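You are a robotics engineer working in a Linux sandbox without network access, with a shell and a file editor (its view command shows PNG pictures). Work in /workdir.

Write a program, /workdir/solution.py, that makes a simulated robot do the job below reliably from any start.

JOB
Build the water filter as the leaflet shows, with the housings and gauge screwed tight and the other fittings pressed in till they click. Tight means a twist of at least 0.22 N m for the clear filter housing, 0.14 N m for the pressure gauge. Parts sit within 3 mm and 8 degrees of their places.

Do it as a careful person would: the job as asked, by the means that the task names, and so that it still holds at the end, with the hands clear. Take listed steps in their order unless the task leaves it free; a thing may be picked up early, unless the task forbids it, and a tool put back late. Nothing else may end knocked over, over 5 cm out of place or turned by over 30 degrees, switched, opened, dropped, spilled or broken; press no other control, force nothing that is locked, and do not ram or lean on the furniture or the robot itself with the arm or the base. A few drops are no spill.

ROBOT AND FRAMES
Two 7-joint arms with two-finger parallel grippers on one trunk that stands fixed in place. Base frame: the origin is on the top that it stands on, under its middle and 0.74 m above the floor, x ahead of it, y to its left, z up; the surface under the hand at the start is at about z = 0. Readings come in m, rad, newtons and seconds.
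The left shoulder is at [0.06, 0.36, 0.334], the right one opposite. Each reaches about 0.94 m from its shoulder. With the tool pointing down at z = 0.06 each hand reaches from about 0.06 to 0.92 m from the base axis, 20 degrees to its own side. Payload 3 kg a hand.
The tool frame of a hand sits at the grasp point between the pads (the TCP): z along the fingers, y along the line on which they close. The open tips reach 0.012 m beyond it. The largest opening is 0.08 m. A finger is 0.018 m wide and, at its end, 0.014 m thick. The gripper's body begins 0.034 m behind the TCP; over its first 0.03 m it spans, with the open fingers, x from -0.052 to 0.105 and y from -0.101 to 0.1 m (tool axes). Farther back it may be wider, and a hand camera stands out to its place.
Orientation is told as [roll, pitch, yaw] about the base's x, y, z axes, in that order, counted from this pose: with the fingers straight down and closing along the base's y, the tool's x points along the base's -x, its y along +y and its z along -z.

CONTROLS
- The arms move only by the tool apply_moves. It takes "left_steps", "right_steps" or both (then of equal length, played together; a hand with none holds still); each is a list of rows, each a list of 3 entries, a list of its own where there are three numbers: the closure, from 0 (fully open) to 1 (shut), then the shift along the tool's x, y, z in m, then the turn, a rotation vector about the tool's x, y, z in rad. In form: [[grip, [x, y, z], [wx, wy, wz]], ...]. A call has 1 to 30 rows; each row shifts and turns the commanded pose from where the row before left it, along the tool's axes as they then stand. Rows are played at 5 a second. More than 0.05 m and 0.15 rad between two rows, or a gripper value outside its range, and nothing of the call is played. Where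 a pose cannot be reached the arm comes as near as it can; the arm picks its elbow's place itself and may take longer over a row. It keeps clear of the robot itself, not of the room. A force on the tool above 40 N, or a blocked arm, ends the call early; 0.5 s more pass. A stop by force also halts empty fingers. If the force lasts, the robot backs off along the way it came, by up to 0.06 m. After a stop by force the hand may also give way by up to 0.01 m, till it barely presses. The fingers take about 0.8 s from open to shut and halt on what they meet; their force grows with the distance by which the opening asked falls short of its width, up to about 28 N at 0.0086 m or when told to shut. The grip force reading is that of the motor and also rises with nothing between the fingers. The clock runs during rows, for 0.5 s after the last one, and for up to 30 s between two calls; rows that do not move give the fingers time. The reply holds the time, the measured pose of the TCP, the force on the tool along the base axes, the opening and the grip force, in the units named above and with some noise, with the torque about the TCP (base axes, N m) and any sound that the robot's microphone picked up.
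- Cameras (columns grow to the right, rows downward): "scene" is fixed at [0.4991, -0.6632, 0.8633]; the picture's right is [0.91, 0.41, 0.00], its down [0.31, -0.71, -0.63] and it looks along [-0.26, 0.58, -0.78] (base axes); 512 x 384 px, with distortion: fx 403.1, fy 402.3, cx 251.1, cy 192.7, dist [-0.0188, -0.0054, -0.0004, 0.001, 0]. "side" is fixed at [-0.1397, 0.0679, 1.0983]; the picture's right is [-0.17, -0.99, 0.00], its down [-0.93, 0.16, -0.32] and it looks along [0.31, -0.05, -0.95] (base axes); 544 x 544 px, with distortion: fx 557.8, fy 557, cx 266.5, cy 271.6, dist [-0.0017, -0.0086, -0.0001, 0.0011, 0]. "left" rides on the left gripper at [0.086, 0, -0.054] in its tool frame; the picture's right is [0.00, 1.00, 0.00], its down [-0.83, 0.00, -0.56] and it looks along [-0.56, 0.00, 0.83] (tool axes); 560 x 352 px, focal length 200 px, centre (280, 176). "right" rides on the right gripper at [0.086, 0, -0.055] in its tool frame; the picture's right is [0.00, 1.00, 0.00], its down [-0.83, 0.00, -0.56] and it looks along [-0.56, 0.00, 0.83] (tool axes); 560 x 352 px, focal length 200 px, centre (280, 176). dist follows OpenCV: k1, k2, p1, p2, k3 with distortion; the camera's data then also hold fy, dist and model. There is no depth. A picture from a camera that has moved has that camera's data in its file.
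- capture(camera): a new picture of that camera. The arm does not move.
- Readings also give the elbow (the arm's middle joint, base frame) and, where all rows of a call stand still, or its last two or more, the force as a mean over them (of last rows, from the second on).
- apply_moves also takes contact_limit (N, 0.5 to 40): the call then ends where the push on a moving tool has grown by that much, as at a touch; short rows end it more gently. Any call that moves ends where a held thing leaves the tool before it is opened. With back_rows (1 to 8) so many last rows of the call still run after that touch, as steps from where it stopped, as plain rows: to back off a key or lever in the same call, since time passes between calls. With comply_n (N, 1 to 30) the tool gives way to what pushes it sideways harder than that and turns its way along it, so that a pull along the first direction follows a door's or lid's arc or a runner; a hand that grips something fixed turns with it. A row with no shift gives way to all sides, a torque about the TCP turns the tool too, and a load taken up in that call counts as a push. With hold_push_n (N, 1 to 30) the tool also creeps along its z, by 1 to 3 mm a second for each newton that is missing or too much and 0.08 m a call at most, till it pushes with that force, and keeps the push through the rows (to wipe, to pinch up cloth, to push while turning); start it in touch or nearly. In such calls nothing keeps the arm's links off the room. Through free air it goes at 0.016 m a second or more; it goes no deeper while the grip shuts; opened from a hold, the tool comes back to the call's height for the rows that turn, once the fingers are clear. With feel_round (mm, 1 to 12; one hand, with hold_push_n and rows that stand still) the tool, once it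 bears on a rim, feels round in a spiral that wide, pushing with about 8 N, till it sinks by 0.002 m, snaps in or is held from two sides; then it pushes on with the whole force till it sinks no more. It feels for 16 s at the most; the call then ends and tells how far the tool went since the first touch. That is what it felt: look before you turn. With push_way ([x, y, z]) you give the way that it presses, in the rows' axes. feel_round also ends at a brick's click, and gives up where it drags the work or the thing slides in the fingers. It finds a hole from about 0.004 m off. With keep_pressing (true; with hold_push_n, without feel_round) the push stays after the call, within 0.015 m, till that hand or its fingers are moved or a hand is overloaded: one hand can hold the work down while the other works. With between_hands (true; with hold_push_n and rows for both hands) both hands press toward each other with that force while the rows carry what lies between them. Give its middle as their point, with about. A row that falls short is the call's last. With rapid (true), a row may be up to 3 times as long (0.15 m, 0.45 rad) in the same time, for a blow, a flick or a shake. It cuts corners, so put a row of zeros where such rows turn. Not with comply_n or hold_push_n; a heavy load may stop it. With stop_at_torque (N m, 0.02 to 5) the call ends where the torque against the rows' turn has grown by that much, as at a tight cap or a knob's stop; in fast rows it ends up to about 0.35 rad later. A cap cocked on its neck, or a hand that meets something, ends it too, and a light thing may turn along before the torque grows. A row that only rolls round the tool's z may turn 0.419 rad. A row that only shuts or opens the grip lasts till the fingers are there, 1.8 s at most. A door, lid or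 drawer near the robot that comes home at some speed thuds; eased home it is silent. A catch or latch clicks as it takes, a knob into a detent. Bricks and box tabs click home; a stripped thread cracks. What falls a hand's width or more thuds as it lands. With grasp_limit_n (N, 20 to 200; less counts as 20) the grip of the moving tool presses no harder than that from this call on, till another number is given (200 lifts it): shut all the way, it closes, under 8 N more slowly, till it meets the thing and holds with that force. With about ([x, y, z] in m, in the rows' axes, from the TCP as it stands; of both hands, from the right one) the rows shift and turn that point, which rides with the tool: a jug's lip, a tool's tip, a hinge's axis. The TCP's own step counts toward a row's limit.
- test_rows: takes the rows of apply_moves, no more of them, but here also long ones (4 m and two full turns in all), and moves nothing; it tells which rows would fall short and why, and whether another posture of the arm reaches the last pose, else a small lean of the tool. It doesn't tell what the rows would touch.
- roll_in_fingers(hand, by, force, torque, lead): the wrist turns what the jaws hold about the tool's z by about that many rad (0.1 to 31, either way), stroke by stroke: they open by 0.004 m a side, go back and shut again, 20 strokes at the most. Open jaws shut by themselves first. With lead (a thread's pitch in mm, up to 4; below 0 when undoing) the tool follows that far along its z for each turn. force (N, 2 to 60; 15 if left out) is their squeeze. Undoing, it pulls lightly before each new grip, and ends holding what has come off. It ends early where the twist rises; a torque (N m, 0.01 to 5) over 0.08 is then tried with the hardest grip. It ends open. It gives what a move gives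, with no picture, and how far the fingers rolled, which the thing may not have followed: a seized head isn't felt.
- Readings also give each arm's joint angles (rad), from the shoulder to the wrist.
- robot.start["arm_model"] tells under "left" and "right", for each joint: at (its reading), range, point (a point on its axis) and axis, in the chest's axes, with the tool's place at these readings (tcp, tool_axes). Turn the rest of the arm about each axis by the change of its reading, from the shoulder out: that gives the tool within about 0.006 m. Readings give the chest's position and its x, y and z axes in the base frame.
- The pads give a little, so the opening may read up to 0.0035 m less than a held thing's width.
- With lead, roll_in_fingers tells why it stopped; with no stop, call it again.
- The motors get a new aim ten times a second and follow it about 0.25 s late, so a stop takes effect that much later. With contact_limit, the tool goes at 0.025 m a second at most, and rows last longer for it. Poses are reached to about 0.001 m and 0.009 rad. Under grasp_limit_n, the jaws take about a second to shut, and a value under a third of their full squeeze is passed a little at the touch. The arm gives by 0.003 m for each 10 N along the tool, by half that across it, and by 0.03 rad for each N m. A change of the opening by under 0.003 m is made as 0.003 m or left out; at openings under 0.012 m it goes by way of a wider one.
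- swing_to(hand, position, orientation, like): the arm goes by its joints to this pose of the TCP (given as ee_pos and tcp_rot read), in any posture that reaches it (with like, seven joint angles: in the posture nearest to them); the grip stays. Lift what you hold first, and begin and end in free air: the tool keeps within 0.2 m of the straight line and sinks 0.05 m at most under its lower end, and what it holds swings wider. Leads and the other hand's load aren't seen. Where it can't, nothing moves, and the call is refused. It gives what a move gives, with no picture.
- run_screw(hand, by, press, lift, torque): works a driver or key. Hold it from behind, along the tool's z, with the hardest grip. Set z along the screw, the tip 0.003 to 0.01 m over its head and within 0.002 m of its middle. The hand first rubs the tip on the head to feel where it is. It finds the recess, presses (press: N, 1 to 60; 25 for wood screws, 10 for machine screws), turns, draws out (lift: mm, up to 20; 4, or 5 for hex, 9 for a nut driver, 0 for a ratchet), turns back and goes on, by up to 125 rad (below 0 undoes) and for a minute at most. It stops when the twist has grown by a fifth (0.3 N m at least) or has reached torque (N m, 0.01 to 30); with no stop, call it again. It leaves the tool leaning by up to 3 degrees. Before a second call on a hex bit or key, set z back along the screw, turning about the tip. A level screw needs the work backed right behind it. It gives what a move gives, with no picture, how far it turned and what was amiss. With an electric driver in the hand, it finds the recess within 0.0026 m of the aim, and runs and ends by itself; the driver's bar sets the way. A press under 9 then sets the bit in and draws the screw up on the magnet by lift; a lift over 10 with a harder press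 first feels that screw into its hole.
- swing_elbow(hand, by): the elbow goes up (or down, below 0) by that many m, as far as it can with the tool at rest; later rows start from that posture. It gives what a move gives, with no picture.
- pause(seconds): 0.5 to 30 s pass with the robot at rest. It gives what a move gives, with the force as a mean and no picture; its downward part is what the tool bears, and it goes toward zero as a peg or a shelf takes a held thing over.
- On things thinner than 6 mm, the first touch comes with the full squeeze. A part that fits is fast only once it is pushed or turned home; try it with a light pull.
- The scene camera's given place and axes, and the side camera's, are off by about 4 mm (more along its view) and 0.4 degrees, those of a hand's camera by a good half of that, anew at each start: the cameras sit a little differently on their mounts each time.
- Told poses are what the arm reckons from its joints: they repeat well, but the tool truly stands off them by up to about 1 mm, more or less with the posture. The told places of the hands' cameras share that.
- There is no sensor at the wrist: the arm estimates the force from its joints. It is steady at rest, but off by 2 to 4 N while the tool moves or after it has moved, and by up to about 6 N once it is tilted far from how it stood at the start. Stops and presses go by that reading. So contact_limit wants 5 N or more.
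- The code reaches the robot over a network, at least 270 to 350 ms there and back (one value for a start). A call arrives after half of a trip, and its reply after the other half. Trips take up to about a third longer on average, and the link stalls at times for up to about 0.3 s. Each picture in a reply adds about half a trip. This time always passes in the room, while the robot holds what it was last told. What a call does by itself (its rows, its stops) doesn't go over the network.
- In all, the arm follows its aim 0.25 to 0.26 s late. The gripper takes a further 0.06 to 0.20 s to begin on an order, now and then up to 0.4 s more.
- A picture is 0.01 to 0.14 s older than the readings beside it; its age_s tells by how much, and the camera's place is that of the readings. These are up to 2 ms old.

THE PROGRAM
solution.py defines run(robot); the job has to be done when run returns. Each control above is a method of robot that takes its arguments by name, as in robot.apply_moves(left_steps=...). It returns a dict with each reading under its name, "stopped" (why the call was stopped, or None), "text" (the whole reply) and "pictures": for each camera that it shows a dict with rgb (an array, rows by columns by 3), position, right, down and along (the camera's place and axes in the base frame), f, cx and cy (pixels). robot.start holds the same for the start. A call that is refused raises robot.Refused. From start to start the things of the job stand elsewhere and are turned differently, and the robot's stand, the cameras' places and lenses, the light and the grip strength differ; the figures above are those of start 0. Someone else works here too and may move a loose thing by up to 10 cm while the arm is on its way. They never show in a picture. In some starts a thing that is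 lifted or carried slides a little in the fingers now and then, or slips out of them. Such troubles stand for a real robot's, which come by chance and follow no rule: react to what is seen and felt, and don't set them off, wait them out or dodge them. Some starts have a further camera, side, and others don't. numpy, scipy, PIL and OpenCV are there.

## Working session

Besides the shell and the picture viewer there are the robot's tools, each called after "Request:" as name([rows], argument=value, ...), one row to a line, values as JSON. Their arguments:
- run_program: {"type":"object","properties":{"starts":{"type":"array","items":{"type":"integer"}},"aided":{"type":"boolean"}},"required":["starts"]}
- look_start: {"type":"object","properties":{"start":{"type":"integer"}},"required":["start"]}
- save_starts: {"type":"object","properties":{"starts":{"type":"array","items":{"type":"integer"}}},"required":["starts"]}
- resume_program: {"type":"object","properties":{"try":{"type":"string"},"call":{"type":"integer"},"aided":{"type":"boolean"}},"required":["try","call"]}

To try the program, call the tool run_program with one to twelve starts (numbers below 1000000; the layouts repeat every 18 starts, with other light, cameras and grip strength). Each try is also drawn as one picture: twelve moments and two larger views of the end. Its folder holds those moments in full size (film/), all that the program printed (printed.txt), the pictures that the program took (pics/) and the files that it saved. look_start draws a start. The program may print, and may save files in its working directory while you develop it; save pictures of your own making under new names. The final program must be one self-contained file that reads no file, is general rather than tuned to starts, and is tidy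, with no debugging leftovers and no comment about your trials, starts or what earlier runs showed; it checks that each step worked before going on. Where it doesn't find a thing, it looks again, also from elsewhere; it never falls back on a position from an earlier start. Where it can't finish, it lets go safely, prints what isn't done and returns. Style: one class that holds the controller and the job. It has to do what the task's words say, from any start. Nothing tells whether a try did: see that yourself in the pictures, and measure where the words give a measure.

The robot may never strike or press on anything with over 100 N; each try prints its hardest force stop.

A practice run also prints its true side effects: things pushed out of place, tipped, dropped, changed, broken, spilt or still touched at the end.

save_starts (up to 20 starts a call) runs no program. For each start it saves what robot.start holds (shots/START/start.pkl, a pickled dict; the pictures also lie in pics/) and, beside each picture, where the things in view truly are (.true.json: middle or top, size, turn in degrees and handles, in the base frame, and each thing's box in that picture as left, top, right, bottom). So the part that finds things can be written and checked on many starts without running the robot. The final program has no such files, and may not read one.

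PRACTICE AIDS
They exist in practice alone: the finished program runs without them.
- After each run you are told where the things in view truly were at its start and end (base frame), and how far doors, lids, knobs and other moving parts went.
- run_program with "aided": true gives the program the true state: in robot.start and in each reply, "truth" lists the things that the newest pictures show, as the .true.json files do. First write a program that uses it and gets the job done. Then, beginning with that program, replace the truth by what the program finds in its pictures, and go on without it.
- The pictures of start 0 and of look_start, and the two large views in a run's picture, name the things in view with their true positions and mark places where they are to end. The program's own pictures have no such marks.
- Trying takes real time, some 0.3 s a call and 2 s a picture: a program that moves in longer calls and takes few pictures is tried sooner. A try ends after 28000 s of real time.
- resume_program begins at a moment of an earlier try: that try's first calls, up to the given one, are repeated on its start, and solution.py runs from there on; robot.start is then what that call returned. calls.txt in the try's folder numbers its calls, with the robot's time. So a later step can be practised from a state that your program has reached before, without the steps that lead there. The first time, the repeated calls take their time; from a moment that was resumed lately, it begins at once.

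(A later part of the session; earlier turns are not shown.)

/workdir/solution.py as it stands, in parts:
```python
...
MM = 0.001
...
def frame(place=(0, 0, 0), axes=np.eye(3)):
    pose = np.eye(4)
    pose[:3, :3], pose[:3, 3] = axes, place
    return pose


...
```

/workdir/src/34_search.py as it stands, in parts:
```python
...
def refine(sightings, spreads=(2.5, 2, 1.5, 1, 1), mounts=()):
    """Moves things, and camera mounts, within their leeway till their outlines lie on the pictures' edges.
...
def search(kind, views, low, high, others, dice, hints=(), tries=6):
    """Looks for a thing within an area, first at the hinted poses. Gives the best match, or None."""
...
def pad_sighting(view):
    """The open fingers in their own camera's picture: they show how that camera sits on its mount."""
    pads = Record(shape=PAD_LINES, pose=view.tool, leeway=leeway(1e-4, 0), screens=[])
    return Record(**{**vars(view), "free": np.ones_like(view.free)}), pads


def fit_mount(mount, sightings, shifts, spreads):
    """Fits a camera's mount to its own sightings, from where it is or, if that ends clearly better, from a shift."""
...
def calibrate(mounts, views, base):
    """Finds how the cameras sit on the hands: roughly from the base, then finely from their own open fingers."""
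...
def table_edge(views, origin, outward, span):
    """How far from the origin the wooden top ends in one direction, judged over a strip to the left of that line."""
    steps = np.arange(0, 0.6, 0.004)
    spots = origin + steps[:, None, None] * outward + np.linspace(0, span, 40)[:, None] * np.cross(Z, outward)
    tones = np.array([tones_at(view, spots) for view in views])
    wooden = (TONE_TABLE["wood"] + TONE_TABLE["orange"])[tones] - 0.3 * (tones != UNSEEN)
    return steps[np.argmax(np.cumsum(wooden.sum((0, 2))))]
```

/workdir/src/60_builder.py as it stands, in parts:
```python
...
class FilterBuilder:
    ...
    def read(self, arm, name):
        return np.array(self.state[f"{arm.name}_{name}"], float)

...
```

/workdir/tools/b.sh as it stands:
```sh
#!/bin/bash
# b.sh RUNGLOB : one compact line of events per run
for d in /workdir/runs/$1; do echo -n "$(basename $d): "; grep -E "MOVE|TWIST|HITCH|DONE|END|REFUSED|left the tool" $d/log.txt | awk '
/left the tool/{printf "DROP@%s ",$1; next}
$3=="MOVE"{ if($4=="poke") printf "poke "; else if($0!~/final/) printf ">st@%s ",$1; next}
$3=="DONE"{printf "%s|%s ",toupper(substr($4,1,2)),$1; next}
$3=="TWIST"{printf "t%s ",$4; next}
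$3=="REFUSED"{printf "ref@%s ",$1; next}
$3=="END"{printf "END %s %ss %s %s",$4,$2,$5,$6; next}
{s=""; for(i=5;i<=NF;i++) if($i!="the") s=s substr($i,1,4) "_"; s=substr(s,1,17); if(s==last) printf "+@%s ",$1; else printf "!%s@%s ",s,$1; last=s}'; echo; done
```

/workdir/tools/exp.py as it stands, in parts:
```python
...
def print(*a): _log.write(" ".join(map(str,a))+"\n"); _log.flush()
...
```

Request:
run_program(starts=[237,205,138,200], aided=true)

```text
start 237: the program ran to its end; ended at 1035 s after 466 calls; force stops 0; side effects: none; picture: runs/035_start237/film.png
truly, at the start (base frame, m): filter base middle [0.286, 0.072, 0.029], turned -81.0 degrees; orange sealing ring middle [0.28, 0.459, 0.017], turned -90.0 degrees; cream sediment filter middle [0.452, -0.175, 0.054], turned 69.0 degrees; orange sealing ring middle [0.28, 0.375, 0.017], turned -90.0 degrees; black carbon filter middle [0.362, -0.286, 0.054], turned 142.0 degrees; orange sealing ring middle [0.28, 0.291, 0.017], turned -90.0 degrees; green mineral filter middle [0.331, -0.357, 0.054], turned -20.0 degrees; clear filter housing middle [0.547, 0.512, 0.028], turned 116.0 degrees; clear filter housing middle [0.445, 0.375, 0.064], turned -90.0 degrees; clear filter housing middle [0.388, 0.099, 0.028], turned -165.0 degrees; white inlet elbow middle [0.362, 0.488, 0.016], turned -49.0 degrees; pressure gauge middle [0.255, -0.213, 0.025], turned 63.0 degrees; red flush stopper middle [0.385, 0.357, 0.021], turned -100.0 degrees; blue flow knob middle [0.256, -0.133, 0.019], turned 123.0 degrees; steel filter spout middle [0.457, -0.311, 0.089], turned -90.0 degrees; water filter leaflet middle [0.636, 0.065, 0.133], turned -88.0 degrees
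truly, at the end (base frame, m): filter base middle [0.286, 0.072, 0.029], turned -81.0 degrees; orange sealing ring middle [0.297, 0.161, 0.036], turned 152.0 degrees; cream sediment filter middle [0.297, 0.161, 0.083], turned 113.0 degrees; orange sealing ring middle [0.322, -0.01, 0.036], turned -22.0 degrees; black carbon filter middle [0.309, 0.076, 0.083], turned -143.0 degrees; orange sealing ring middle [0.31, 0.075, 0.036], turned -68.0 degrees; green mineral filter middle [0.323, -0.009, 0.083], turned -95.0 degrees; clear filter housing middle [0.31, 0.076, 0.094], turned -67.0 degrees; clear filter housing middle [0.297, 0.161, 0.094], turned -144.0 degrees; clear filter housing middle [0.323, -0.009, 0.094], turned 75.0 degrees; white inlet elbow middle [0.223, 0.194, 0.055], turned -81.0 degrees; pressure gauge middle [0.233, 0.125, 0.053], turned -147.0 degrees; red flush stopper middle [0.243, 0.066, 0.048], turned 110.0 degrees; blue flow knob middle [0.252, 0.006, 0.051], turned 33.0 degrees; steel filter spout middle [0.265, -0.08, 0.115], turned -81.0 degrees
The housing stands a twist of 0.70 N m.
The housing step is planned anew: the housing is not where it was.
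The housing stands a twist of 0.52 N m.
The housing stands a twist of 0.66 N m.
The gauge stands a twist of 0.80 N m.

start 205: the program ran to its end; ended at 1120 s after 487 calls; force stops 0; side effects: none; picture: runs/035_start205/film.png
truly, at the start (base frame, m): filter base middle [0.361, -0.081, 0.029], turned -91.0 degrees; orange sealing ring middle [0.265, 0.31, 0.017], turned -91.0 degrees; cream sediment filter middle [0.295, -0.476, 0.054], turned -127.0 degrees; orange sealing ring middle [0.264, 0.226, 0.017], turned -91.0 degrees; black carbon filter middle [0.344, -0.405, 0.054], turned -179.0 degrees; orange sealing ring middle [0.263, 0.142, 0.017], turned -91.0 degrees; green mineral filter middle [0.431, -0.34, 0.054], turned -3.0 degrees; clear filter housing middle [0.43, 0.309, 0.064], turned -91.0 degrees; clear filter housing middle [0.452, 0.209, 0.064], turned 147.0 degrees; clear filter housing middle [0.359, 0.339, 0.064], turned 2.0 degrees; white inlet elbow middle [0.357, 0.122, 0.016], turned -6.0 degrees; pressure gauge middle [0.252, -0.392, 0.027], turned -94.0 degrees; red flush stopper middle [0.355, 0.155, 0.021], turned 177.0 degrees; blue flow knob middle [0.258, -0.314, 0.019], turned -94.0 degrees; steel filter spout middle [0.419, -0.48, 0.089], turned -94.0 degrees; water filter leaflet middle [0.624, -0.073, 0.133], turned -89.0 degrees
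truly, at the end (base frame, m): filter base middle [0.36, -0.082, 0.029], turned -91.0 degrees; orange sealing ring middle [0.381, -0.169, 0.036], turned 66.0 degrees; cream sediment filter middle [0.386, 0.004, 0.083], turned 13.0 degrees; orange sealing ring middle [0.384, -0.082, 0.036], turned -163.0 degrees; black carbon filter middle [0.384, -0.082, 0.083], turned -134.0 degrees; orange sealing ring middle [0.385, 0.003, 0.036], turned -128.0 degrees; green mineral filter middle [0.382, -0.168, 0.083], turned 27.0 degrees; clear filter housing middle [0.384, -0.082, 0.094], turned -169.0 degrees; clear filter housing middle [0.385, 0.004, 0.094], turned 110.0 degrees; clear filter housing middle [0.382, -0.168, 0.094], turned -49.0 degrees; white inlet elbow middle [0.318, 0.049, 0.055], turned -90.0 degrees; pressure gauge middle [0.317, -0.021, 0.053], turned 71.0 degrees; red flush stopper middle [0.316, -0.081, 0.048], turned -63.0 degrees; blue flow knob middle [0.314, -0.141, 0.051], turned 71.0 degrees; steel filter spout middle [0.313, -0.228, 0.115], turned -90.0 degrees
The housing stands a twist of 0.45 N m.
The housing stands a twist of 0.44 N m.
The housing stands a twist of 0.47 N m.
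The gauge stands a twist of 0.77 N m.

start 138: the program ran to its end; ended at 1150 s after 512 calls; force stops 0; side effects: none; picture: runs/035_start138/film.png
truly, at the start (base frame, m): filter base middle [0.322, -0.004, 0.029], turned -176.0 degrees; orange sealing ring middle [0.279, 0.356, 0.017], turned -94.0 degrees; cream sediment filter middle [0.445, -0.236, 0.054], turned 78.0 degrees; orange sealing ring middle [0.273, 0.272, 0.017], turned -94.0 degrees; black carbon filter middle [0.38, -0.446, 0.054], turned 27.0 degrees; orange sealing ring middle [0.267, 0.189, 0.017], turned -94.0 degrees; green mineral filter middle [0.299, -0.528, 0.02], turned 177.0 degrees; clear filter housing middle [0.542, 0.419, 0.028], turned 130.0 degrees; clear filter housing middle [0.471, 0.273, 0.064], turned -88.0 degrees; clear filter housing middle [0.459, 0.151, 0.064], turned 38.0 degrees; white inlet elbow middle [0.379, 0.343, 0.016], turned -118.0 degrees; pressure gauge middle [0.25, -0.335, 0.025], turned 33.0 degrees; red flush stopper middle [0.345, 0.179, 0.016], turned 176.0 degrees; blue flow knob middle [0.238, -0.229, 0.019], turned -53.0 degrees; steel filter spout middle [0.443, -0.427, 0.089], turned -93.0 degrees; water filter leaflet middle [0.619, -0.055, 0.133], turned -89.0 degrees
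truly, at the end (base frame, m): filter base middle [0.319, -0.004, 0.029], turned -177.0 degrees; orange sealing ring middle [0.234, -0.033, 0.036], turned 164.0 degrees; cream sediment filter middle [0.406, -0.023, 0.083], turned 91.0 degrees; orange sealing ring middle [0.319, -0.028, 0.036], turned 23.0 degrees; black carbon filter middle [0.321, -0.028, 0.083], turned -94.0 degrees; orange sealing ring middle [0.406, -0.023, 0.036], turned -48.0 degrees; green mineral filter middle [0.235, -0.032, 0.083], turned 164.0 degrees; clear filter housing middle [0.234, -0.032, 0.094], turned 67.0 degrees; clear filter housing middle [0.32, -0.028, 0.094], turned -39.0 degrees; clear filter housing middle [0.406, -0.023, 0.094], turned 13.0 degrees; white inlet elbow middle [0.445, 0.047, 0.055], turned -175.0 degrees; pressure gauge middle [0.376, 0.043, 0.053], turned 108.0 degrees; red flush stopper middle [0.651, 0.121, 0.011], turned 166.0 degrees; blue flow knob middle [0.238, -0.229, 0.019], turned -53.0 degrees; steel filter spout middle [0.443, -0.428, 0.089], turned -94.0 degrees
The ring step is planned anew: the ring needs another stance.
The housing stands a twist of 0.52 N m.
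The housing step is planned anew: the housing slipped out of the fingers.
The housing step is planned anew: the housing is not where it was.
The housing step is planned anew: the arm did not get through.
The housing stands a twist of 0.61 N m.
The housing step is planned anew: the housing is not where it was.
The housing stands a twist of 0.61 N m.
The gauge stands a twist of 0.89 N m.
The stopper step is planned anew: the stopper slipped out of the fingers.
The stopper step is planned anew: the fingers did not get the stopper.
Not done: stopper, knob, spout (there is no way to get the stopper to its place).

start 200: the program ran to its end; ended at 1072 s after 464 calls; force stops 0; side effects: none; picture: runs/035_start200/film.png
truly, at the start (base frame, m): filter base middle [0.338, 0.046, 0.029], turned 11.0 degrees; orange sealing ring middle [0.265, 0.405, 0.017], turned -92.0 degrees; cream sediment filter middle [0.43, -0.192, 0.054], turned -107.0 degrees; orange sealing ring middle [0.263, 0.321, 0.017], turned -92.0 degrees; black carbon filter middle [0.374, -0.394, 0.054], turned -171.0 degrees; orange sealing ring middle [0.26, 0.237, 0.017], turned -92.0 degrees; green mineral filter middle [0.338, -0.331, 0.054], turned 43.0 degrees; clear filter housing middle [0.445, 0.515, 0.028], turned 179.0 degrees; clear filter housing middle [0.361, 0.51, 0.028], turned 91.0 degrees; clear filter housing middle [0.464, 0.225, 0.064], turned -13.0 degrees; white inlet elbow middle [0.374, 0.38, 0.016], turned 38.0 degrees; pressure gauge middle [0.248, -0.292, 0.025], turned -15.0 degrees; red flush stopper middle [0.338, 0.233, 0.021], turned -172.0 degrees; blue flow knob middle [0.271, -0.165, 0.019], turned -92.0 degrees; steel filter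 spout middle [0.457, -0.361, 0.089], turned -90.0 degrees; water filter leaflet middle [0.634, 0.06, 0.133], turned -93.0 degrees
truly, at the end (base frame, m): filter base middle [0.337, 0.046, 0.029], turned 11.0 degrees; orange sealing ring middle [0.417, 0.087, 0.036], turned -30.0 degrees; cream sediment filter middle [0.248, 0.053, 0.083], turned -62.0 degrees; orange sealing ring middle [0.332, 0.069, 0.036], turned -66.0 degrees; black carbon filter middle [0.333, 0.069, 0.083], turned -6.0 degrees; orange sealing ring middle [0.248, 0.052, 0.036], turned -77.0 degrees; green mineral filter middle [0.417, 0.087, 0.083], turned 13.0 degrees; clear filter housing middle [0.333, 0.07, 0.094], turned 173.0 degrees; clear filter housing middle [0.417, 0.087, 0.094], turned -66.0 degrees; clear filter housing middle [0.248, 0.053, 0.094], turned -24.0 degrees; white inlet elbow middle [0.219, -0.022, 0.055], turned 11.0 degrees; pressure gauge middle [0.287, -0.009, 0.053], turned -69.0 degrees; red flush stopper middle [0.346, 0.003, 0.048], turned 111.0 degrees; blue flow knob middle [0.405, 0.015, 0.051], turned -122.0 degrees; steel filter spout middle [0.49, 0.033, 0.115], turned 12.0 degrees
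The ring step is planned anew: the ring needs another stance.
The ring step is planned anew: the ring needs another stance.
The ring step is planned anew: the ring needs another stance.
The housing stands a twist of 0.48 N m.
The housing stands a twist of 0.37 N m.
The housing stands a twist of 0.49 N m.
The gauge stands a twist of 0.71 N m.
```

```bash
cd /workdir; tools/b.sh "034*"; python - <<'E'
import re,numpy as np,glob
np.set_printoptions(suppress=True,precision=2,linewidth=200)
for s in (237,205,138,200):
  for d in sorted(glob.glob(f'/workdir/runs/*_start{s}')):
    try: L=open(d+'/log.txt').read().split('\n')
    except: continue
    cam=None; E={}
    for l in L:
        if '. capture' in l: cam=l.split()[-1]
        m=re.search(r'(fit track base|fit approach|held) .*?s(\d\.\d+) f(\d\.\d+).*?err\[(.*?)\]',l)
        if m and float(m[2])>.75: E.setdefault((cam,m[1][-8:]),[]).append([np.hypot(*map(float,m[4].split()[:2])),float(m[3])])
    print(d[-12:],' | '.join(f'{k[0][0]} {k[1]} n{len(v)} {np.median(v,0)}' for k,v in sorted(E.items())))
E
```

```text
034*: 
035_start237 l ack base n7 [1.39 0.71] | l approach n1 [0.42 0.52] | l held n12 [0.75 0.73] | r ack base n8 [2.64 0.78] | r approach n2 [2.42 0.66] | r held n12 [1.25 0.8 ]
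028_start205 l ack base n25 [1.12 0.72] | l approach n30 [0.98 0.59] | l held n16 [0.82 0.72] | r ack base n33 [0.76 0.78] | r approach n15 [0.81 0.82] | r held n11 [0.61 0.73]
035_start205 l ack base n7 [1.  0.7] | l approach n3 [1.84 0.59] | l held n14 [1.01 0.77] | r ack base n6 [1.67 0.74] | r approach n1 [0.58 0.51] | r held n14 [0.57 0.72]
023_start138 l ack base n33 [0.89 0.74] | l approach n21 [1.06 0.65] | l held n10 [0.91 0.85] | r ack base n18 [1.63 0.76] | r approach n23 [1.1  0.69] | r held n14 [1.42 0.78]
035_start138 l ack base n4 [1.1  0.73] | l approach n4 [1.33 0.57] | l held n12 [0.51 0.85] | r ack base n4 [3.14 0.79] | r approach n4 [1.69 0.6 ] | r held n13 [1.25 0.75]
028_start200 l ack base n16 [2.08 0.62] | l approach n30 [1.65 0.63] | l held n20 [2.08 0.71] | r ack base n26 [1.05 0.78] | r approach n20 [1.17 0.66] | r held n12 [1.22 0.72]
035_start200 l ack base n2 [0.93 0.77] | l approach n4 [1.78 0.61] | l held n18 [0.82 0.77] | r ack base n3 [1.04 0.79] | r approach n3 [1.63 0.58] | r held n15 [1.17 0.77]grep: /workdir/runs/034*/log.txt: No such file or directory
```

```bash
cd /workdir; ls; ls src; sed -n 380,480p src/34_search.py
```

```text
__pycache__
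pics
runs
shots
solution.py
src
start0
tools
view
10_geometry.py
20_models.py
30_vision.py
32_colour.py
34_search.py
36_track.py
40_arm.py
42_plan.py
44_ways.py
60_builder.py
90_dev.py
        halo = middle_of(thing) + 1.2 * thing.shape.reach * np.array([level(k * math.pi / 8) for k in range(16)])
        tones = np.array([tones_at(view, halo) for view in views])
        alike = probes(kind).weights @ [TONE_TABLE[colour][tones].mean() for colour in probes(kind).colours]
        evidence = rate(thing.pose[None])[0] + thing.fit - 0.4 * alike
        thing.score = evidence / CLEAR_SCORE.get(kind, 1.75) - doubts_about(thing, views, others)
    return max(found, key=lambda thing: thing.score)


def right_way_round(thing, views):
    """A thing's pose; that of the knob is turned over if its dark bore shows at the other end."""
    votes = 0
    for view, (height, way) in itertools.product(views * (thing.kind == "knob"), ((0, -1), (19, 1))):
        face = carry(thing.pose, np.vstack([circle(1.5, height, 8), circle(8.5, height, 8)]))
        facing = way * unit(camera_pose(view)[:3, 3] - face[0]) @ thing.pose[:3, 2]
        if facing > 0.25 and in_sight(view, face, thing.screens).all():
            light = sample(view.rgb, project(view, face)).mean(1)
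            votes += way * facing * (min(light[:8].min() / np.median(light[8:]), 1) - 0.8)
    return thing.pose @ turned(np.eye(4), turn(math.pi * X), thing.shape.middle) if votes < 0 else thing.pose


def search(kind, views, low, high, others, dice, hints=(), tries=6):
    """Looks for a thing within an area, first at the hinted poses. Gives the best match, or None."""
    found = [settle(kind, np.array(hints), views, others, dice)] if len(hints) else []
    for spots, votes in itertools.islice(patches(kind, views, low, high, others), tries):
        if any(thing.score > 0.9 for thing in found):
            break
        found.append(settle(kind, scatter(kind, spots, votes, 600, others, dice), views, others, dice))
    best = max(found, key=lambda thing: thing.score, default=None)
    if best:
        again = scatter(kind, middle_of(best)[None], np.ones(1), 900 if best.score < 1 else 200, others, dice)
        flips = [best.pose @ turned(np.eye(4), turn(math.pi * axis), best.shape.middle + slide * MM * Z)
                 for axis in ([Z] if kind in FURNITURE else [X, Y, Z, unit(X + Z), unit(X - Z)])
                 for slide in (-14, -9, -4, 0, 4)]
        better = settle(kind, np.concatenate([again, flips, [best.pose]]), views, others, dice)
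        best = better if better.score > best.score - 0.03 else best
    return best


def pad_sighting(view):
    """The open fingers in their own camera's picture: they show how that camera sits on its mount."""
    pads = Record(shape=PAD_LINES, pose=view.tool, leeway=leeway(1e-4, 0), screens=[])
    return Record(**{**vars(view), "free": np.ones_like(view.free)}), pads


def fit_mount(mount, sightings, shifts, spreads):
    """Fits a camera's mount to its own sightings, from where it is or, if that ends clearly better, from a shift."""
    start, results = mount.error, []
    sightings = [(view, thing) for view, thing in sightings if view.mount is mount]
    for shift in [0 * Z, *shifts]:
        mount.error, copies = start @ frame(shift), {id(thing): Record(**vars(thing)) for _, thing in sightings}
        refine([(view, copies[id(thing)]) for view, thing in sightings], spreads, [mount])
        results.append((np.mean([thing.fit for thing in copies.values()]) - 0.1 * bool(results), mount.error))
    mount.error = max(results, key=lambda result: result[0])[1]


def calibrate(mounts, views, base):
    """Finds how the cameras sit on the hands: roughly from the base, then finely from their own open fingers."""
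    sightings, spreads = [(view, base) for view in views], (6, 5, 4, 3, 2, 2, 1.5, 1)
    for mount in mounts:
        fit_mount(mount, sightings, np.outer((-10, -5, 5, 10), Z) * MM, spreads)
    refine(sightings, spreads, mounts)
    for mount in mounts:
        fit_mount(mount, map(pad_sighting, views), CORNERS * 1.2 * MM, (3, 2, 1.5, 1, 1, 0.7))
        mount.doubt = 3


def table_edge(views, origin, outward, span):
    """How far from the origin the wooden top ends in one direction, judged over a strip to the left of that line."""
    steps = np.arange(0, 0.6, 0.004)
    spots = origin + steps[:, None, None] * outward + np.linspace(0, span, 40)[:, None] * np.cross(Z, outward)
    tones = np.array([tones_at(view, spots) for view in views])
    wooden = (TONE_TABLE["wood"] + TONE_TABLE["orange"])[tones] - 0.3 * (tones != UNSEEN)
    return steps[np.argmax(np.cumsum(wooden.sum((0, 2))))]
```

```bash
cd /workdir; cat tools/build.sh; ls runs | tail -20; diff <(cat src/[1-6]*) tools/solution_033.txt
```

```text
#!/bin/bash
# build.sh [final]
cd /workdir
if [ "$1" = final ]; then cat src/[1-6]*.py > solution.py; else cat src/[1-9]*.py > solution.py; fi
python -m py_compile solution.py && wc -l solution.py
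032_start222
032_start223
032_start224
032_start225
032_start226
032_start227
033_start228
033_start229
033_start230
033_start231
033_start232
033_start233
033_start234
033_start235
033_start236
033_start237
035_start138
035_start200
035_start205
035_start237
971,992d970
< def fit_mount(mount, sightings, shifts, spreads):
<     """Fits a camera's mount to its own sightings, from where it is or, if that ends clearly better, from a shift."""
<     start, results = mount.error, []
<     sightings = [(view, thing) for view, thing in sightings if view.mount is mount]
<     for shift in [0 * Z, *shifts]:
<         mount.error, copies = start @ frame(shift), {id(thing): Record(**vars(thing)) for _, thing in sightings}
<         refine([(view, copies[id(thing)]) for view, thing in sightings], spreads, [mount])
<         results.append((np.mean([thing.fit for thing in copies.values()]) - 0.1 * bool(results), mount.error))
<     mount.error = max(results, key=lambda result: result[0])[1]
< 
< 
< def calibrate(mounts, views, base):
<     """Finds how the cameras sit on the hands: roughly from the base, then finely from their own open fingers."""
<     sightings, spreads = [(view, base) for view in views], (6, 5, 4, 3, 2, 2, 1.5, 1)
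<     for mount in mounts:
<         fit_mount(mount, sightings, np.outer((-10, -5, 5, 10), Z) * MM, spreads)
<     refine(sightings, spreads, mounts)
<     for mount in mounts:
<         fit_mount(mount, map(pad_sighting, views), CORNERS * 1.2 * MM, (3, 2, 1.5, 1, 1, 0.7))
<         mount.doubt = 3
< 
< 
2022c2000
<         views = [read_view(*shot) for shot in shots]
---
>         views, mounts = [read_view(*shot) for shot in shots], [arm.mount for arm in self.arms]
2027c2005,2008
<         calibrate([arm.mount for arm in self.arms], views, base)
---
>         refine([(view, base) for view in views], (6, 5, 4, 3, 2, 2, 1.5, 1), mounts)
>         refine([pad_sighting(view) for view in views], (3, 2, 1.5, 1, 1, 0.7), mounts)
>         for mount in mounts:
>             mount.doubt = 3
```

```bash
cd /workdir; python - <<'E'
p='src/34_search.py'
s=open(p).read()
a=s.index('def fit_mount(')
b=s.index('def table_edge(')
s=s[:a]+'''def calibrate(mounts, views, base):
    """Finds how the cameras sit on the hands: roughly from the base, then finely from their own open fingers."""
    spreads = (6, 5, 4, 3, 2, 2, 1.5, 1)
    for mount in mounts:
        start, results = mount.error, []
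        for along_view in (0, -10, -5, 5, 10):
            mount.error, copy = start @ frame(along_view * MM * Z), Record(**vars(base))
            refine([(view, copy) for view in views if view.mount is mount], spreads, [mount])
            results.append((copy.fit - 0.1 * bool(along_view), mount.error))
        mount.error = max(results, key=lambda result: result[0])[1]
    refine([(view, base) for view in views], spreads, mounts)
    refine([pad_sighting(view) for view in views], (3, 2, 1.5, 1, 1, 0.7), mounts)
    for mount in mounts:
        mount.doubt = 3


'''+s[b:]
open(p,'w').write(s)
E
grep -n "CORNERS" src/*.py; tools/build.sh final; awk 'length>120' solution.py | wc -l; cat tools/finalrun.py; grep -n "def survey\|calibrate" src/*.py
```

```text
src/10_geometry.py:14:CORNERS = np.array(list(itertools.product((-1, 1), repeat=3)))
src/10_geometry.py:176:    extent = np.vstack([ends - pad, ends + pad] + [carry(b.pose, CORNERS * b.half) for b in blocks])
src/30_vision.py:88:        pixels = project(view, carry(tool @ box.pose, CORNERS * box.half))
src/34_search.py:136:        inside = silhouette(view, base.pose, (CORNERS * (146, 71, DECK / 2) + DECK / 2 * Z) * MM)
src/42_plan.py:31:    corners = cells_of(carry(pose, shape.middle + CORNERS * shape.half))
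2549 solution.py
0
"""pictures of a final-build run, with the tool poses worked out from the cameras' places"""
import json,os
from lib import *
def shots_of(run,mounts,which=None,opening=0.08):
    s=pickle.load(open(f'/workdir/shots/{run.split("start")[1]}/start.pkl','rb')); M={}
    cam=lambda p: frame(p['position'],Rotation.from_matrix(np.column_stack([p[k] for k in ('right','down','along')])).as_matrix())
    for h in ('left','right'): M[h]=inverse(tool_of(s,h))@cam(s['pictures'][h])
    F=[f for f in sorted(glob.glob(f'/workdir/runs/{run}/pics/*.png')) if '/000_' not in f]
    F=F[:12] if which is None else [f for f in F if int(os.path.basename(f)[:3]) in which]; out=[]
    for f in F:
        p=json.load(open(f[:-3]+'json')); p['rgb']=cv2.imread(f)[...,::-1].copy(); h=f.split('_')[-1][:-4]
        out.append((p,mounts[h],cam(p)@inverse(M[h]),opening))
    return out
def view_of(shot): v=read_view(*shot); v.raw=shot[0]['rgb']; return v
def show_mount(m): return np.round(m.error[:3,3]*1000,1),np.round(turn_vector(m.error)*1000,1)
src/34_search.py:424:def calibrate(mounts, views, base):
src/60_builder.py:200:    def survey(self, again):
src/60_builder.py:215:        calibrate([arm.mount for arm in self.arms], views, base)
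```

```bash
cd /workdir; grep -n -i "stopper" runs/035_start138/log.txt | head -80; cat runs/035_start138/printed.txt | tail -40
```

```text
42:  28   43.8   search stopper s0.92 f0.50 [345.9 179.3 17.5] err[0.9 0.3 1.5] tilt 70.6/90
57:  32   77.3     fit check_neighbours stopper s0.85 f0.38 d[-0.3 -1.0 0.2] [345.6 178.3 16.4] err[0.6 -0.7 0.4] tilt 70.6/90
141:  83  150.0     fit check_neighbours stopper s0.41 f0.23 d[-0.2 -0.4 0.3] [345.7 178.8 16.4] err[0.7 -0.2 0.4] tilt 70.6/90
264: 156  279.4     fit check_neighbours stopper s0.73 f0.26 d[0.0 -0.7 0.2] [345.9 178.6 16.4] err[0.9 -0.4 0.4] tilt 70.7/90
322: 196  394.8     fit check_neighbours stopper s0.63 f0.36 d[-0.2 0.1 -0.1] [345.7 179.4 16.0] err[0.7 0.4 0.0] tilt 70.7/90
344: 211  417.8     fit check_neighbours stopper s0.68 f0.36 d[-0.2 0.4 0.8] [345.7 179.7 17.0] err[0.7 0.7 1.0] tilt 70.7/90
398: 240  468.6     fit check_neighbours stopper s1.00 f0.56 d[-0.4 0.5 0.2] [345.5 179.8 16.4] err[0.5 0.8 0.4] tilt 70.6/90
549: 340  768.4     fit check_neighbours stopper s0.66 f0.38 d[-0.5 -0.4 0.4] [345.4 178.9 16.6] err[0.4 -0.1 0.6] tilt 70.8/90
562: 349  784.2     fit check_neighbours stopper s0.66 f0.27 d[-0.9 0.6 -0.2] [344.9 179.9 15.9] err[-1.1 -2.1 -0.1] tilt 70.6/90
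639: 394  863.9     fit check_neighbours stopper s0.50 f0.21 d[-0.3 -0.2 -0.1] [345.6 179.1 16.1] err[-0.4 -2.9 0.1] tilt 70.7/90
688: 438 1010.2 MOVE stopper right [345.0 171.1 28.5] tilt4 op33 c0.1 -> right [316.2 51.2 59.1] tilt75 op33 c4.0 final w15 z24 gc1.2 cpu80 real1683
694: 442 1014.6     fit approach stopper s1.00 f0.56 d[0.4 -0.7 0.0] [346.3 184.5 16.2] err[0.3 2.5 0.2] tilt 70.6/90
704: 450 1026.9     prior stopper [315.7 42.3 137.0] err[-0.3 2.3 1.0] tilt 0.0/31
705: 450 1026.9     held stopper s0.77 f0.54 [315.7 40.9 137.5] err[-0.3 0.9 1.5] tilt 0.1/31
709: 452 1028.8     prior stopper [317.4 43.7 71.3] err[0.4 2.7 1.3] tilt 0.0/31
710: 452 1028.8     held stopper s0.82 f0.58 [317.3 41.7 71.2] err[0.3 0.7 1.2] tilt 1.3/31
715: 455 1037.5 HITCH RuntimeError the stopper slipped out of the fingers 
728: 464 1051.8   search stopper s0.83 f0.44 [318.1 19.4 47.9] err[0.1 1.4 0.9] tilt 177.3/180
742: 474 1067.8   search stopper s1.01 f0.55 [316.9 19.9 47.8] err[-1.1 1.9 0.8] tilt 179.0/180
743: 474 1067.8 MOVE stopper right [317.0 19.6 51.3] tilt45 op24 c12.6 -> right [435.7 257.1 24.8] tilt30 op32 c14.0  w16 z8 gc2.5 cpu84 real1747
748: 477 1078.0     fit approach stopper s0.83 f0.59 d[0.1 -1.0 0.0] [317.0 16.9 46.5] err[-1.0 -1.1 -0.5] tilt 179.9/180
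751: 479 1080.0     fit approach stopper s0.64 f0.43 d[0.1 -0.9 0.1] [317.1 17.0 46.6] err[-0.9 -1.0 -0.4] tilt 179.8/180
759: 485 1095.4     prior stopper [432.2 260.1 173.5] err[0.2 0.1 -0.5] tilt 105.0/105
760: 485 1095.4     held stopper s1.00 f0.65 [431.3 259.9 175.5] err[-0.7 -0.1 1.5] tilt 104.9/105
763: 487 1097.7     prior stopper [433.4 260.4 35.7] err[0.4 0.4 -0.3] tilt 105.2/105
764: 487 1097.7     held stopper s1.02 f0.65 [432.4 260.0 37.9] err[-0.6 0.0 1.9] tilt 105.2/105
767: 489 1102.5 MOVE stopper left [421.4 268.7 30.2] tilt30 op33 c4.5 -> left [316.4 50.5 59.0] tilt75 op33 c4.2 final w15 z24 gc1.2 cpu85 real1790
775: 494 1112.5     fit approach stopper s0.75 f0.38 d[0.5 -0.3 0.0] [434.7 257.9 24.7] err[-2.3 2.9 8.7] tilt 105.2/90
778: 496 1114.6     fit approach stopper s0.53 f0.30 d[-0.3 0.4 -0.0] [428.6 262.8 24.7] err[-8.4 7.8 8.7] tilt 105.8/90
782: 499 1121.1 HITCH RuntimeError the fingers did not get the stopper 
794: 507 1135.6   search stopper s0.48 f0.42 [359.3 308.2 18.8] err[-291.7 187.2 7.8] tilt 177.7/90
801: 511 1140.8   search stopper s0.79 f0.57 [654.9 127.7 11.0] err[3.9 6.7 0.0] tilt 42.5/90
802: 511 1140.8 HITCH LookupError there is no way to get the stopper to its place 
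The ring step is planned anew: the ring needs another stance.
The housing stands a twist of 0.52 N m.
The housing step is planned anew: the housing slipped out of the fingers.
The housing step is planned anew: the housing is not where it was.
The housing step is planned anew: the arm did not get through.
The housing stands a twist of 0.61 N m.
The housing step is planned anew: the housing is not where it was.
The housing stands a twist of 0.61 N m.
The gauge stands a twist of 0.89 N m.
The stopper step is planned anew: the stopper slipped out of the fingers.
The stopper step is planned anew: the fingers did not get the stopper.
Not done: stopper, knob, spout (there is no way to get the stopper to its place).
```

```bash
cd /workdir; sed -n 686,805p runs/035_start138/log.txt | cut -c1-220
```

```text
 438 1010.2 TWIST 0.89 run3.01
 438 1010.2 DONE gauge run3.01
 438 1010.2 MOVE stopper right [345.0 171.1 28.5] tilt4 op33 c0.1 -> right [316.2 51.2 59.1] tilt75 op33 c4.0 final w15 z24 gc1.2 cpu80 real1683
 438 1010.2   way c3.0 [157, 148]
 439 1011.7   . r 2  [373.1 49.0 156.9] e[-0.3 -0.5 0.0] [1.4 -1.6 2.4] F [3.3, -1.6, -1.8] Mz -0.24 op 49.6 
 440 1013.0   . r 1  [373.3 49.1 156.6] e[0.1 -0.2 -0.3] [-1.1 -1.7 1.2] F [3.2, -1.8, -1.7] Mz -0.21 op 33.5 
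 441 1014.6   . r swing  [344.8 171.0 148.5] e[-28.4 121.7 -8.4] [404.1 60.6 -551.1] F [2.8, -1.6, -0.2] Mz 0.01 op 33.5 dq0.04
 442 1014.6   . capture right
 442 1014.6     fit approach stopper s1.00 f0.56 d[0.4 -0.7 0.0] [346.3 184.5 16.2] err[0.3 2.5 0.2] tilt 70.6/90
 443 1016.5   . r 3  [345.8 177.3 52.8] e[0.4 0.9 0.4] [-0.1 -0.1 0.3] F [2.4, -2.4, -0.7] Mz -0.06 op 33.5 
 444 1016.5   . capture right
 445 1019.9   . r 10 {'contact_limit': 8} [345.3 175.4 28.4] e[0.3 -0.3 -0.0] [-2.9 1.5 3.0] F [3.4, -0.2, 0.4] Mz 0.01 op 33.5 
 446 1021.3   . r 1  [345.4 175.4 28.6] e[0.2 -0.2 0.2] [-1.5 0.8 1.5] F [3.5, -0.2, 0.4] Mz 0.01 op 14.6 
 447 1022.8   . r 3  [345.8 176.0 52.0] e[0.7 0.4 -0.4] [2.5 0.3 1.5] F [1.9, -1.4, -1.6] Mz -0.06 op 14.6 
 447 1022.8   way c8.1 [172, 149]
 448 1024.2   . r 3  [344.3 175.1 171.8] e[-1.1 -0.7 -0.4] [-0.7 0.4 0.8] F [3.2, -0.6, -0.7] Mz 0.0 op 13.9 
 449 1026.9   . r swing  [315.7 51.3 149.1] e[-29.2 -124.1 -22.9] [-1233.2 65.9 94.5] F [0.4, -1.0, -1.1] Mz 0.03 op 13.6 dq0.02
 450 1026.9   . capture right
 450 1026.9     prior stopper [315.7 42.3 137.0] err[-0.3 2.3 1.0] tilt 0.0/31
 450 1026.9     held stopper s0.77 f0.54 [315.7 40.9 137.5] err[-0.3 0.9 1.5] tilt 0.1/31
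 450 1026.9     fit track base s0.70 f0.75 d[0.8 0.4 -0.3] [319.3 -2.3 27.7] err[0.3 1.7 -1.3] tilt 0.0/0 yaw -176.7/-177.0
 451 1028.8   . r 2  [317.4 52.7 83.4] e[0.7 0.5 0.1] [2.0 0.1 -3.5] F [1.3, -0.7, -1.3] Mz 0.0 op 13.6 
 452 1028.8   . capture right
 452 1028.8     prior stopper [317.4 43.7 71.3] err[0.4 2.7 1.3] tilt 0.0/31
 452 1028.8     held stopper s0.82 f0.58 [317.3 41.7 71.2] err[0.3 0.7 1.2] tilt 1.3/31
 452 1028.8     fit track base s0.68 f0.69 d[0.5 -0.1 -0.3] [318.8 -2.4 27.7] err[-0.2 1.6 -1.3] tilt 0.0/0 yaw -176.8/-177.0
 453 1031.5   . r 8 {'contact_limit': 8} [316.5 52.5 71.6] e[0.1 -0.3 12.5] [-4.0 2.4 -3.5] F [-0.2, -1.3, -0.2] Mz -0.01 op 13.6  ! stopped in row 6 (right hand): the force on the tool changed by as much as was asked; t
 454 1032.8   . r 5 {'contact_limit': 8} [316.4 52.6 71.6] e[0.0 -0.2 12.5] [-2.0 1.7 -2.7] F [-0.3, -0.3, -0.3] Mz -0.01 op 13.6  ! stopped in row 2 (right hand): the force on the tool changed by as much as was asked; t
 455 1037.5   . r 5 {'hold_push_n': 26, 'feel_round': 4} [313.5 56.4 68.5] e[-2.9 3.8 -3.1] [0.0 -0.5 1.9] F [0.2, -1.2, -2.2] Mz 0.08 op 0.0  ! the right tool went since the first touch: [-0.003, 0.0037, -0.0032] stoppe
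 455 1037.5 HITCH RuntimeError the stopper slipped out of the fingers 
 456 1039.0   . r 1  [313.6 56.4 68.6] e[0.1 0.0 0.1] [0.0 0.0 0.0] F [0.2, -1.2, -2.2] Mz 0.09 op 12.1 
 456 1039.0   way c6.5 [128, 222]
 457 1040.3   . r 2  [313.0 56.5 128.5] e[-0.5 0.1 0.0] [1.0 1.0 0.1] F [1.2, 0.4, -2.1] Mz -0.09 op 12.1 
 458 1041.9   . r 1  [313.1 56.7 128.9] e[-0.1 0.3 0.4] [-1.5 -0.5 -0.1] F [0.9, 0.5, -2.7] Mz -0.06 op 80.0 
 459 1044.1   . r swing  [414.3 57.7 221.8] e[101.1 1.3 93.3] [948.5 6.6 -7.5] F [3.8, -1.2, -2.4] Mz -0.34 op 80.0 dq0.04
 460 1044.1   . capture right
 460 1044.1   way c1.0 [222, 222]
 461 1046.6   . r swing  [226.6 108.3 222.2] e[-187.7 50.6 0.5] [-2.4 -9.1 -523.6] F [2.9, 1.0, -0.7] Mz -0.18 op 80.0 dq0.03
 462 1046.6   . capture right
 462 1046.6   way c3.0 [222, 208]
 463 1051.8   . r swing  [324.8 179.4 207.9] e[98.1 71.3 -14.0] [369.2 371.7 2576.1] F [1.6, -1.6, -0.2] Mz 0.01 op 80.0 dq0.01
 464 1051.8   . capture right
 464 1051.8   search stopper s0.83 f0.44 [318.1 19.4 47.9] err[0.1 1.4 0.9] tilt 177.3/180
 464 1051.8   way c2.7 [208, 161]
 465 1057.2   . r swing  [353.7 71.0 160.5] e[29.2 -108.2 -47.5] [-111.7 -409.6 -1543.9] F [0.5, 0.1, -2.0] Mz 0.05 op 80.0 dq0.01
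 466 1058.5   . r 2  [353.9 71.1 101.0] e[0.5 0.1 0.0] [-0.8 -5.6 -5.7] F [2.5, -1.4, -0.5] Mz -0.03 op 80.0 
 467 1058.5   . capture right
 467 1058.5   way c2.0 [161, 161]
 468 1060.2   . r 2  [353.6 70.9 161.6] e[-0.0 -0.2 0.6] [2.2 -1.3 -0.8] F [2.0, 0.7, -2.0] Mz -0.08 op 80.0 
 469 1061.9   . r swing  [261.2 46.0 160.9] e[-92.4 -25.0 -0.4] [-3.0 5.8 -523.4] F [2.5, 0.0, -0.8] Mz -0.12 op 80.0 dq0.09
 470 1063.1   . r 2  [262.2 47.1 100.8] e[0.5 0.7 -0.2] [1.0 -4.5 -2.1] F [3.2, -0.9, -0.2] Mz -0.06 op 80.0 
 471 1063.1   . capture right
 471 1063.1   way c2.3 [161, 156]
 472 1064.8   . r 2  [261.9 46.5 161.3] e[0.0 -0.3 0.5] [4.5 -2.3 -1.1] F [2.9, -0.5, -0.9] Mz -0.22 op 80.0 
 473 1067.8   . r swing  [283.1 97.6 155.7] e[21.2 51.0 -5.4] [301.3 -296.9 -1549.9] F [1.6, -1.6, 0.2] Mz -0.18 op 80.0 dq0.00
 474 1067.8   . capture right
 474 1067.8   search stopper s1.01 f0.55 [316.9 19.9 47.8] err[-1.1 1.9 0.8] tilt 179.0/180
 474 1067.8 MOVE stopper right [317.0 19.6 51.3] tilt45 op24 c12.6 -> right [435.7 257.1 24.8] tilt30 op32 c14.0  w16 z8 gc2.5 cpu84 real1747
 474 1067.8   way c6.5 [156, 201]
 475 1070.8   . r 1  [283.0 97.6 155.7] e[0.0 0.1 0.0] [0.0 0.0 1.0] F [1.7, -1.5, 0.1] Mz -0.17 op 23.9 
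 476 1078.0   . r swing  [317.5 19.9 201.1] e[34.5 -77.6 45.4] [-517.1 -666.0 -1234.4] F [1.6, -0.1, -2.1] Mz -0.07 op 23.9 dq0.02
 477 1078.0   . capture right
 477 1078.0     fit approach stopper s0.83 f0.59 d[0.1 -1.0 0.0] [317.0 16.9 46.5] err[-1.0 -1.1 -0.5] tilt 179.9/180
 478 1080.0   . r 3  [317.4 16.9 85.5] e[0.3 0.3 -0.3] [0.2 0.1 3.4] F [1.5, -1.3, -0.8] Mz 0.01 op 23.9 
 479 1080.0   . capture right
 479 1080.0     fit approach stopper s0.64 f0.43 d[0.1 -0.9 0.1] [317.1 17.0 46.6] err[-0.9 -1.0 -0.4] tilt 179.8/180
 480 1083.9   . r 13 {'contact_limit': 8} [317.3 16.9 51.4] e[0.1 0.2 0.0] [1.1 0.3 3.1] F [0.6, -1.3, -0.5] Mz 0.13 op 23.9 
 481 1085.2   . r 1  [317.3 16.9 51.5] e[0.1 0.1 0.1] [0.2 1.5 0.1] F [0.6, -1.3, -0.4] Mz 0.14 op 14.9 
 482 1086.6   . r 3  [317.3 17.0 75.7] e[0.1 0.2 0.3] [0.2 1.5 0.1] F [2.3, -1.5, -1.7] Mz -0.24 op 14.9 
 482 1086.6   way c7.9 [196, 175]
 483 1088.0   . r 3  [316.2 16.2 195.6] e[-1.1 -0.6 0.0] [3.3 0.2 -3.5] F [2.3, -0.7, -2.6] Mz -0.18 op 14.9 
 484 1095.4   . r swing  [436.0 257.1 174.7] e[119.3 240.6 -20.9] [1105.7 733.1 548.5] F [3.3, -2.1, -0.7] Mz -0.13 op 14.9 dq0.01
 485 1095.4   . capture right
 485 1095.4     prior stopper [432.2 260.1 173.5] err[0.2 0.1 -0.5] tilt 105.0/105
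 485 1095.4     held stopper s1.00 f0.65 [431.3 259.9 175.5] err[-0.7 -0.1 1.5] tilt 104.9/105
 486 1097.7   . r 4  [437.2 257.4 36.9] e[0.4 0.2 -0.2] [1.9 -2.6 -3.5] F [3.4, -1.9, 0.8] Mz -0.12 op 14.9 
 487 1097.7   . capture right
 487 1097.7     prior stopper [433.4 260.4 35.7] err[0.4 0.4 -0.3] tilt 105.2/105
 487 1097.7     held stopper s1.02 f0.65 [432.4 260.0 37.9] err[-0.6 0.0 1.9] tilt 105.2/105
 488 1100.2   . r 5 {'contact_limit': 8} [437.0 257.6 23.7] e[0.2 0.2 0.9] [-1.1 -3.5 1.8] F [2.6, -2.2, 2.7] Mz 0.08 op 14.9 
 489 1102.5   . r 5  [437.0 257.0 62.1] e[0.2 -0.4 -0.7] [-1.1 -3.5 1.8] F [3.4, -0.5, -0.6] Mz 0.01 op 31.9 
 489 1102.5 MOVE stopper left [421.4 268.7 30.2] tilt30 op33 c4.5 -> left [316.4 50.5 59.0] tilt75 op33 c4.2 final w15 z24 gc1.2 cpu85 real1790
 489 1102.5   way c3.5 [152, 462]
 490 1104.0   . r 2  [437.0 257.5 153.1] e[0.1 0.3 0.7] [-2.5 -2.8 0.4] F [2.2, -0.2, 0.5] Mz -0.12 op 31.9 
 491 1107.2   . r swing  [446.2 -458.7 461.7] e[9.2 -716.1 308.9] [-294.6 -598.8 393.0] F [1.4, -0.6, -1.8] Mz -0.12 op 31.9 dq0.02
 491 1107.2   way c4.6 [462, 150]
 492 1108.7   . l 1  [445.6 458.6 462.1] e[-0.1 -0.3 -0.0] [0.6 1.5 -0.9] F [-1.8, -0.8, -2.6] Mz 0.02 op 33.5 
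 493 1112.5   . l swing  [421.5 269.1 150.2] e[-24.2 -189.8 -311.9] [-86.1 -390.9 -901.6] F [-0.2, 0.0, -1.4] Mz 0.34 op 33.5 dq0.08
 494 1112.5   . capture left
 494 1112.5     fit approach stopper s0.75 f0.38 d[0.5 -0.3 0.0] [434.7 257.9 24.7] err[-2.3 2.9 8.7] tilt 105.2/90
 495 1114.6   . l 3  [422.3 267.4 60.2] e[0.1 -0.3 0.5] [1.2 -2.4 -0.0] F [-0.9, 1.0, -2.7] Mz 0.21 op 33.5 
 496 1114.6   . capture left
 496 1114.6     fit approach stopper s0.53 f0.30 d[-0.3 0.4 -0.0] [428.6 262.8 24.7] err[-8.4 7.8 8.7] tilt 105.8/90
 497 1118.2   . l 11 {'contact_limit': 8} [422.4 267.3 29.5] e[0.1 -0.3 -0.7] [2.7 -1.5 -1.2] F [-1.4, -0.1, -1.8] Mz 0.36 op 33.5 
 498 1119.7   . l 1  [422.2 267.4 29.6] e[-0.1 -0.0 -0.2] [1.3 -0.8 0.4] F [-2.6, 0.1, -1.5] Mz 0.31 op 0.0 
 499 1121.1   . l 1  [422.2 267.5 29.6] e[-0.1 0.1 -0.2] [1.3 -0.8 0.4] F [-2.5, 0.1, -1.5] Mz 0.31 op 32.9 
 499 1121.1 HITCH RuntimeError the fingers did not get the stopper 
 499 1121.1   way c3.4 [150, 208]
 500 1122.6   . l 3  [422.4 266.8 150.0] e[0.1 -0.6 0.1] [-1.4 1.4 -1.6] F [-0.5, 1.7, -4.4] Mz 0.27 op 32.9 
 501 1124.2   . l 1  [422.6 266.9 150.0] e[0.2 -0.2 0.1] [2.0 -1.5 -0.8] F [-0.4, 1.7, -4.4] Mz 0.31 op 80.0 
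 502 1127.8   . l swing  [493.8 294.2 207.7] e[71.4 27.1 57.8] [622.2 -46.9 -1902.2] F [-1.7, -1.3, -2.8] Mz 0.05 op 80.0 dq0.07
 503 1127.8   . capture left
 503 1127.8   way c1.0 [208, 208]
 504 1130.3   . l swing  [443.0 136.1 208.7] e[-51.0 -158.2 0.8] [-1.0 3.1 -1048.2] F [-1.7, -1.9, -2.0] Mz 0.06 op 80.0 dq0.08
 505 1130.3   . capture left
 505 1130.3   way c3.0 [208, 222]
 506 1135.6   . l swing  [346.8 207.7 221.5] e[-96.6 71.4 13.1] [372.2 -367.1 2577.7] F [0.7, -0.5, -2.4] Mz -0.05 op 80.0 dq0.02
 507 1135.6   . capture left
 507 1135.6   search stopper s0.48 f0.42 [359.3 308.2 18.8] err[-291.7 187.2 7.8] tilt 177.7/90
 507 1135.6   way c0.3 [222, 222]
 508 1137.7   . l 2  [373.0 198.3 221.6] e[-0.4 -0.2 -0.0] [1.2 3.9 -2.8] F [-0.4, -2.2, -1.4] Mz -0.16 op 80.0 
 509 1137.7   . capture left
 509 1137.7   way c1.5 [222, 208]
 510 1140.8   . l swing  [560.7 320.8 208.5] e[187.5 122.4 -13.1] [-376.8 -104.2 -516.1] F [-1.3, -1.7, -1.2] Mz -0.04 op 80.0 dq0.21
 511 1140.8   . capture left
 511 1140.8   search stopper s0.79 f0.57 [654.9 127.7 11.0] err[3.9 6.7 0.0] tilt 42.5/90
 511 1140.8 HITCH LookupError there is no way to get the stopper to its place 
 511 1140.8   way c2.0 [208, 462]
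 512 1149.4   . l swing  [445.8 458.6 462.2] e[-115.0 137.9 253.9] [-101.2 -132.3 1818.4] F [-1.8, -1.6, -1.6] Mz 0.02 op 80.0 dq0.01
 512 1149.4 END 11 cpu92 real1849
```

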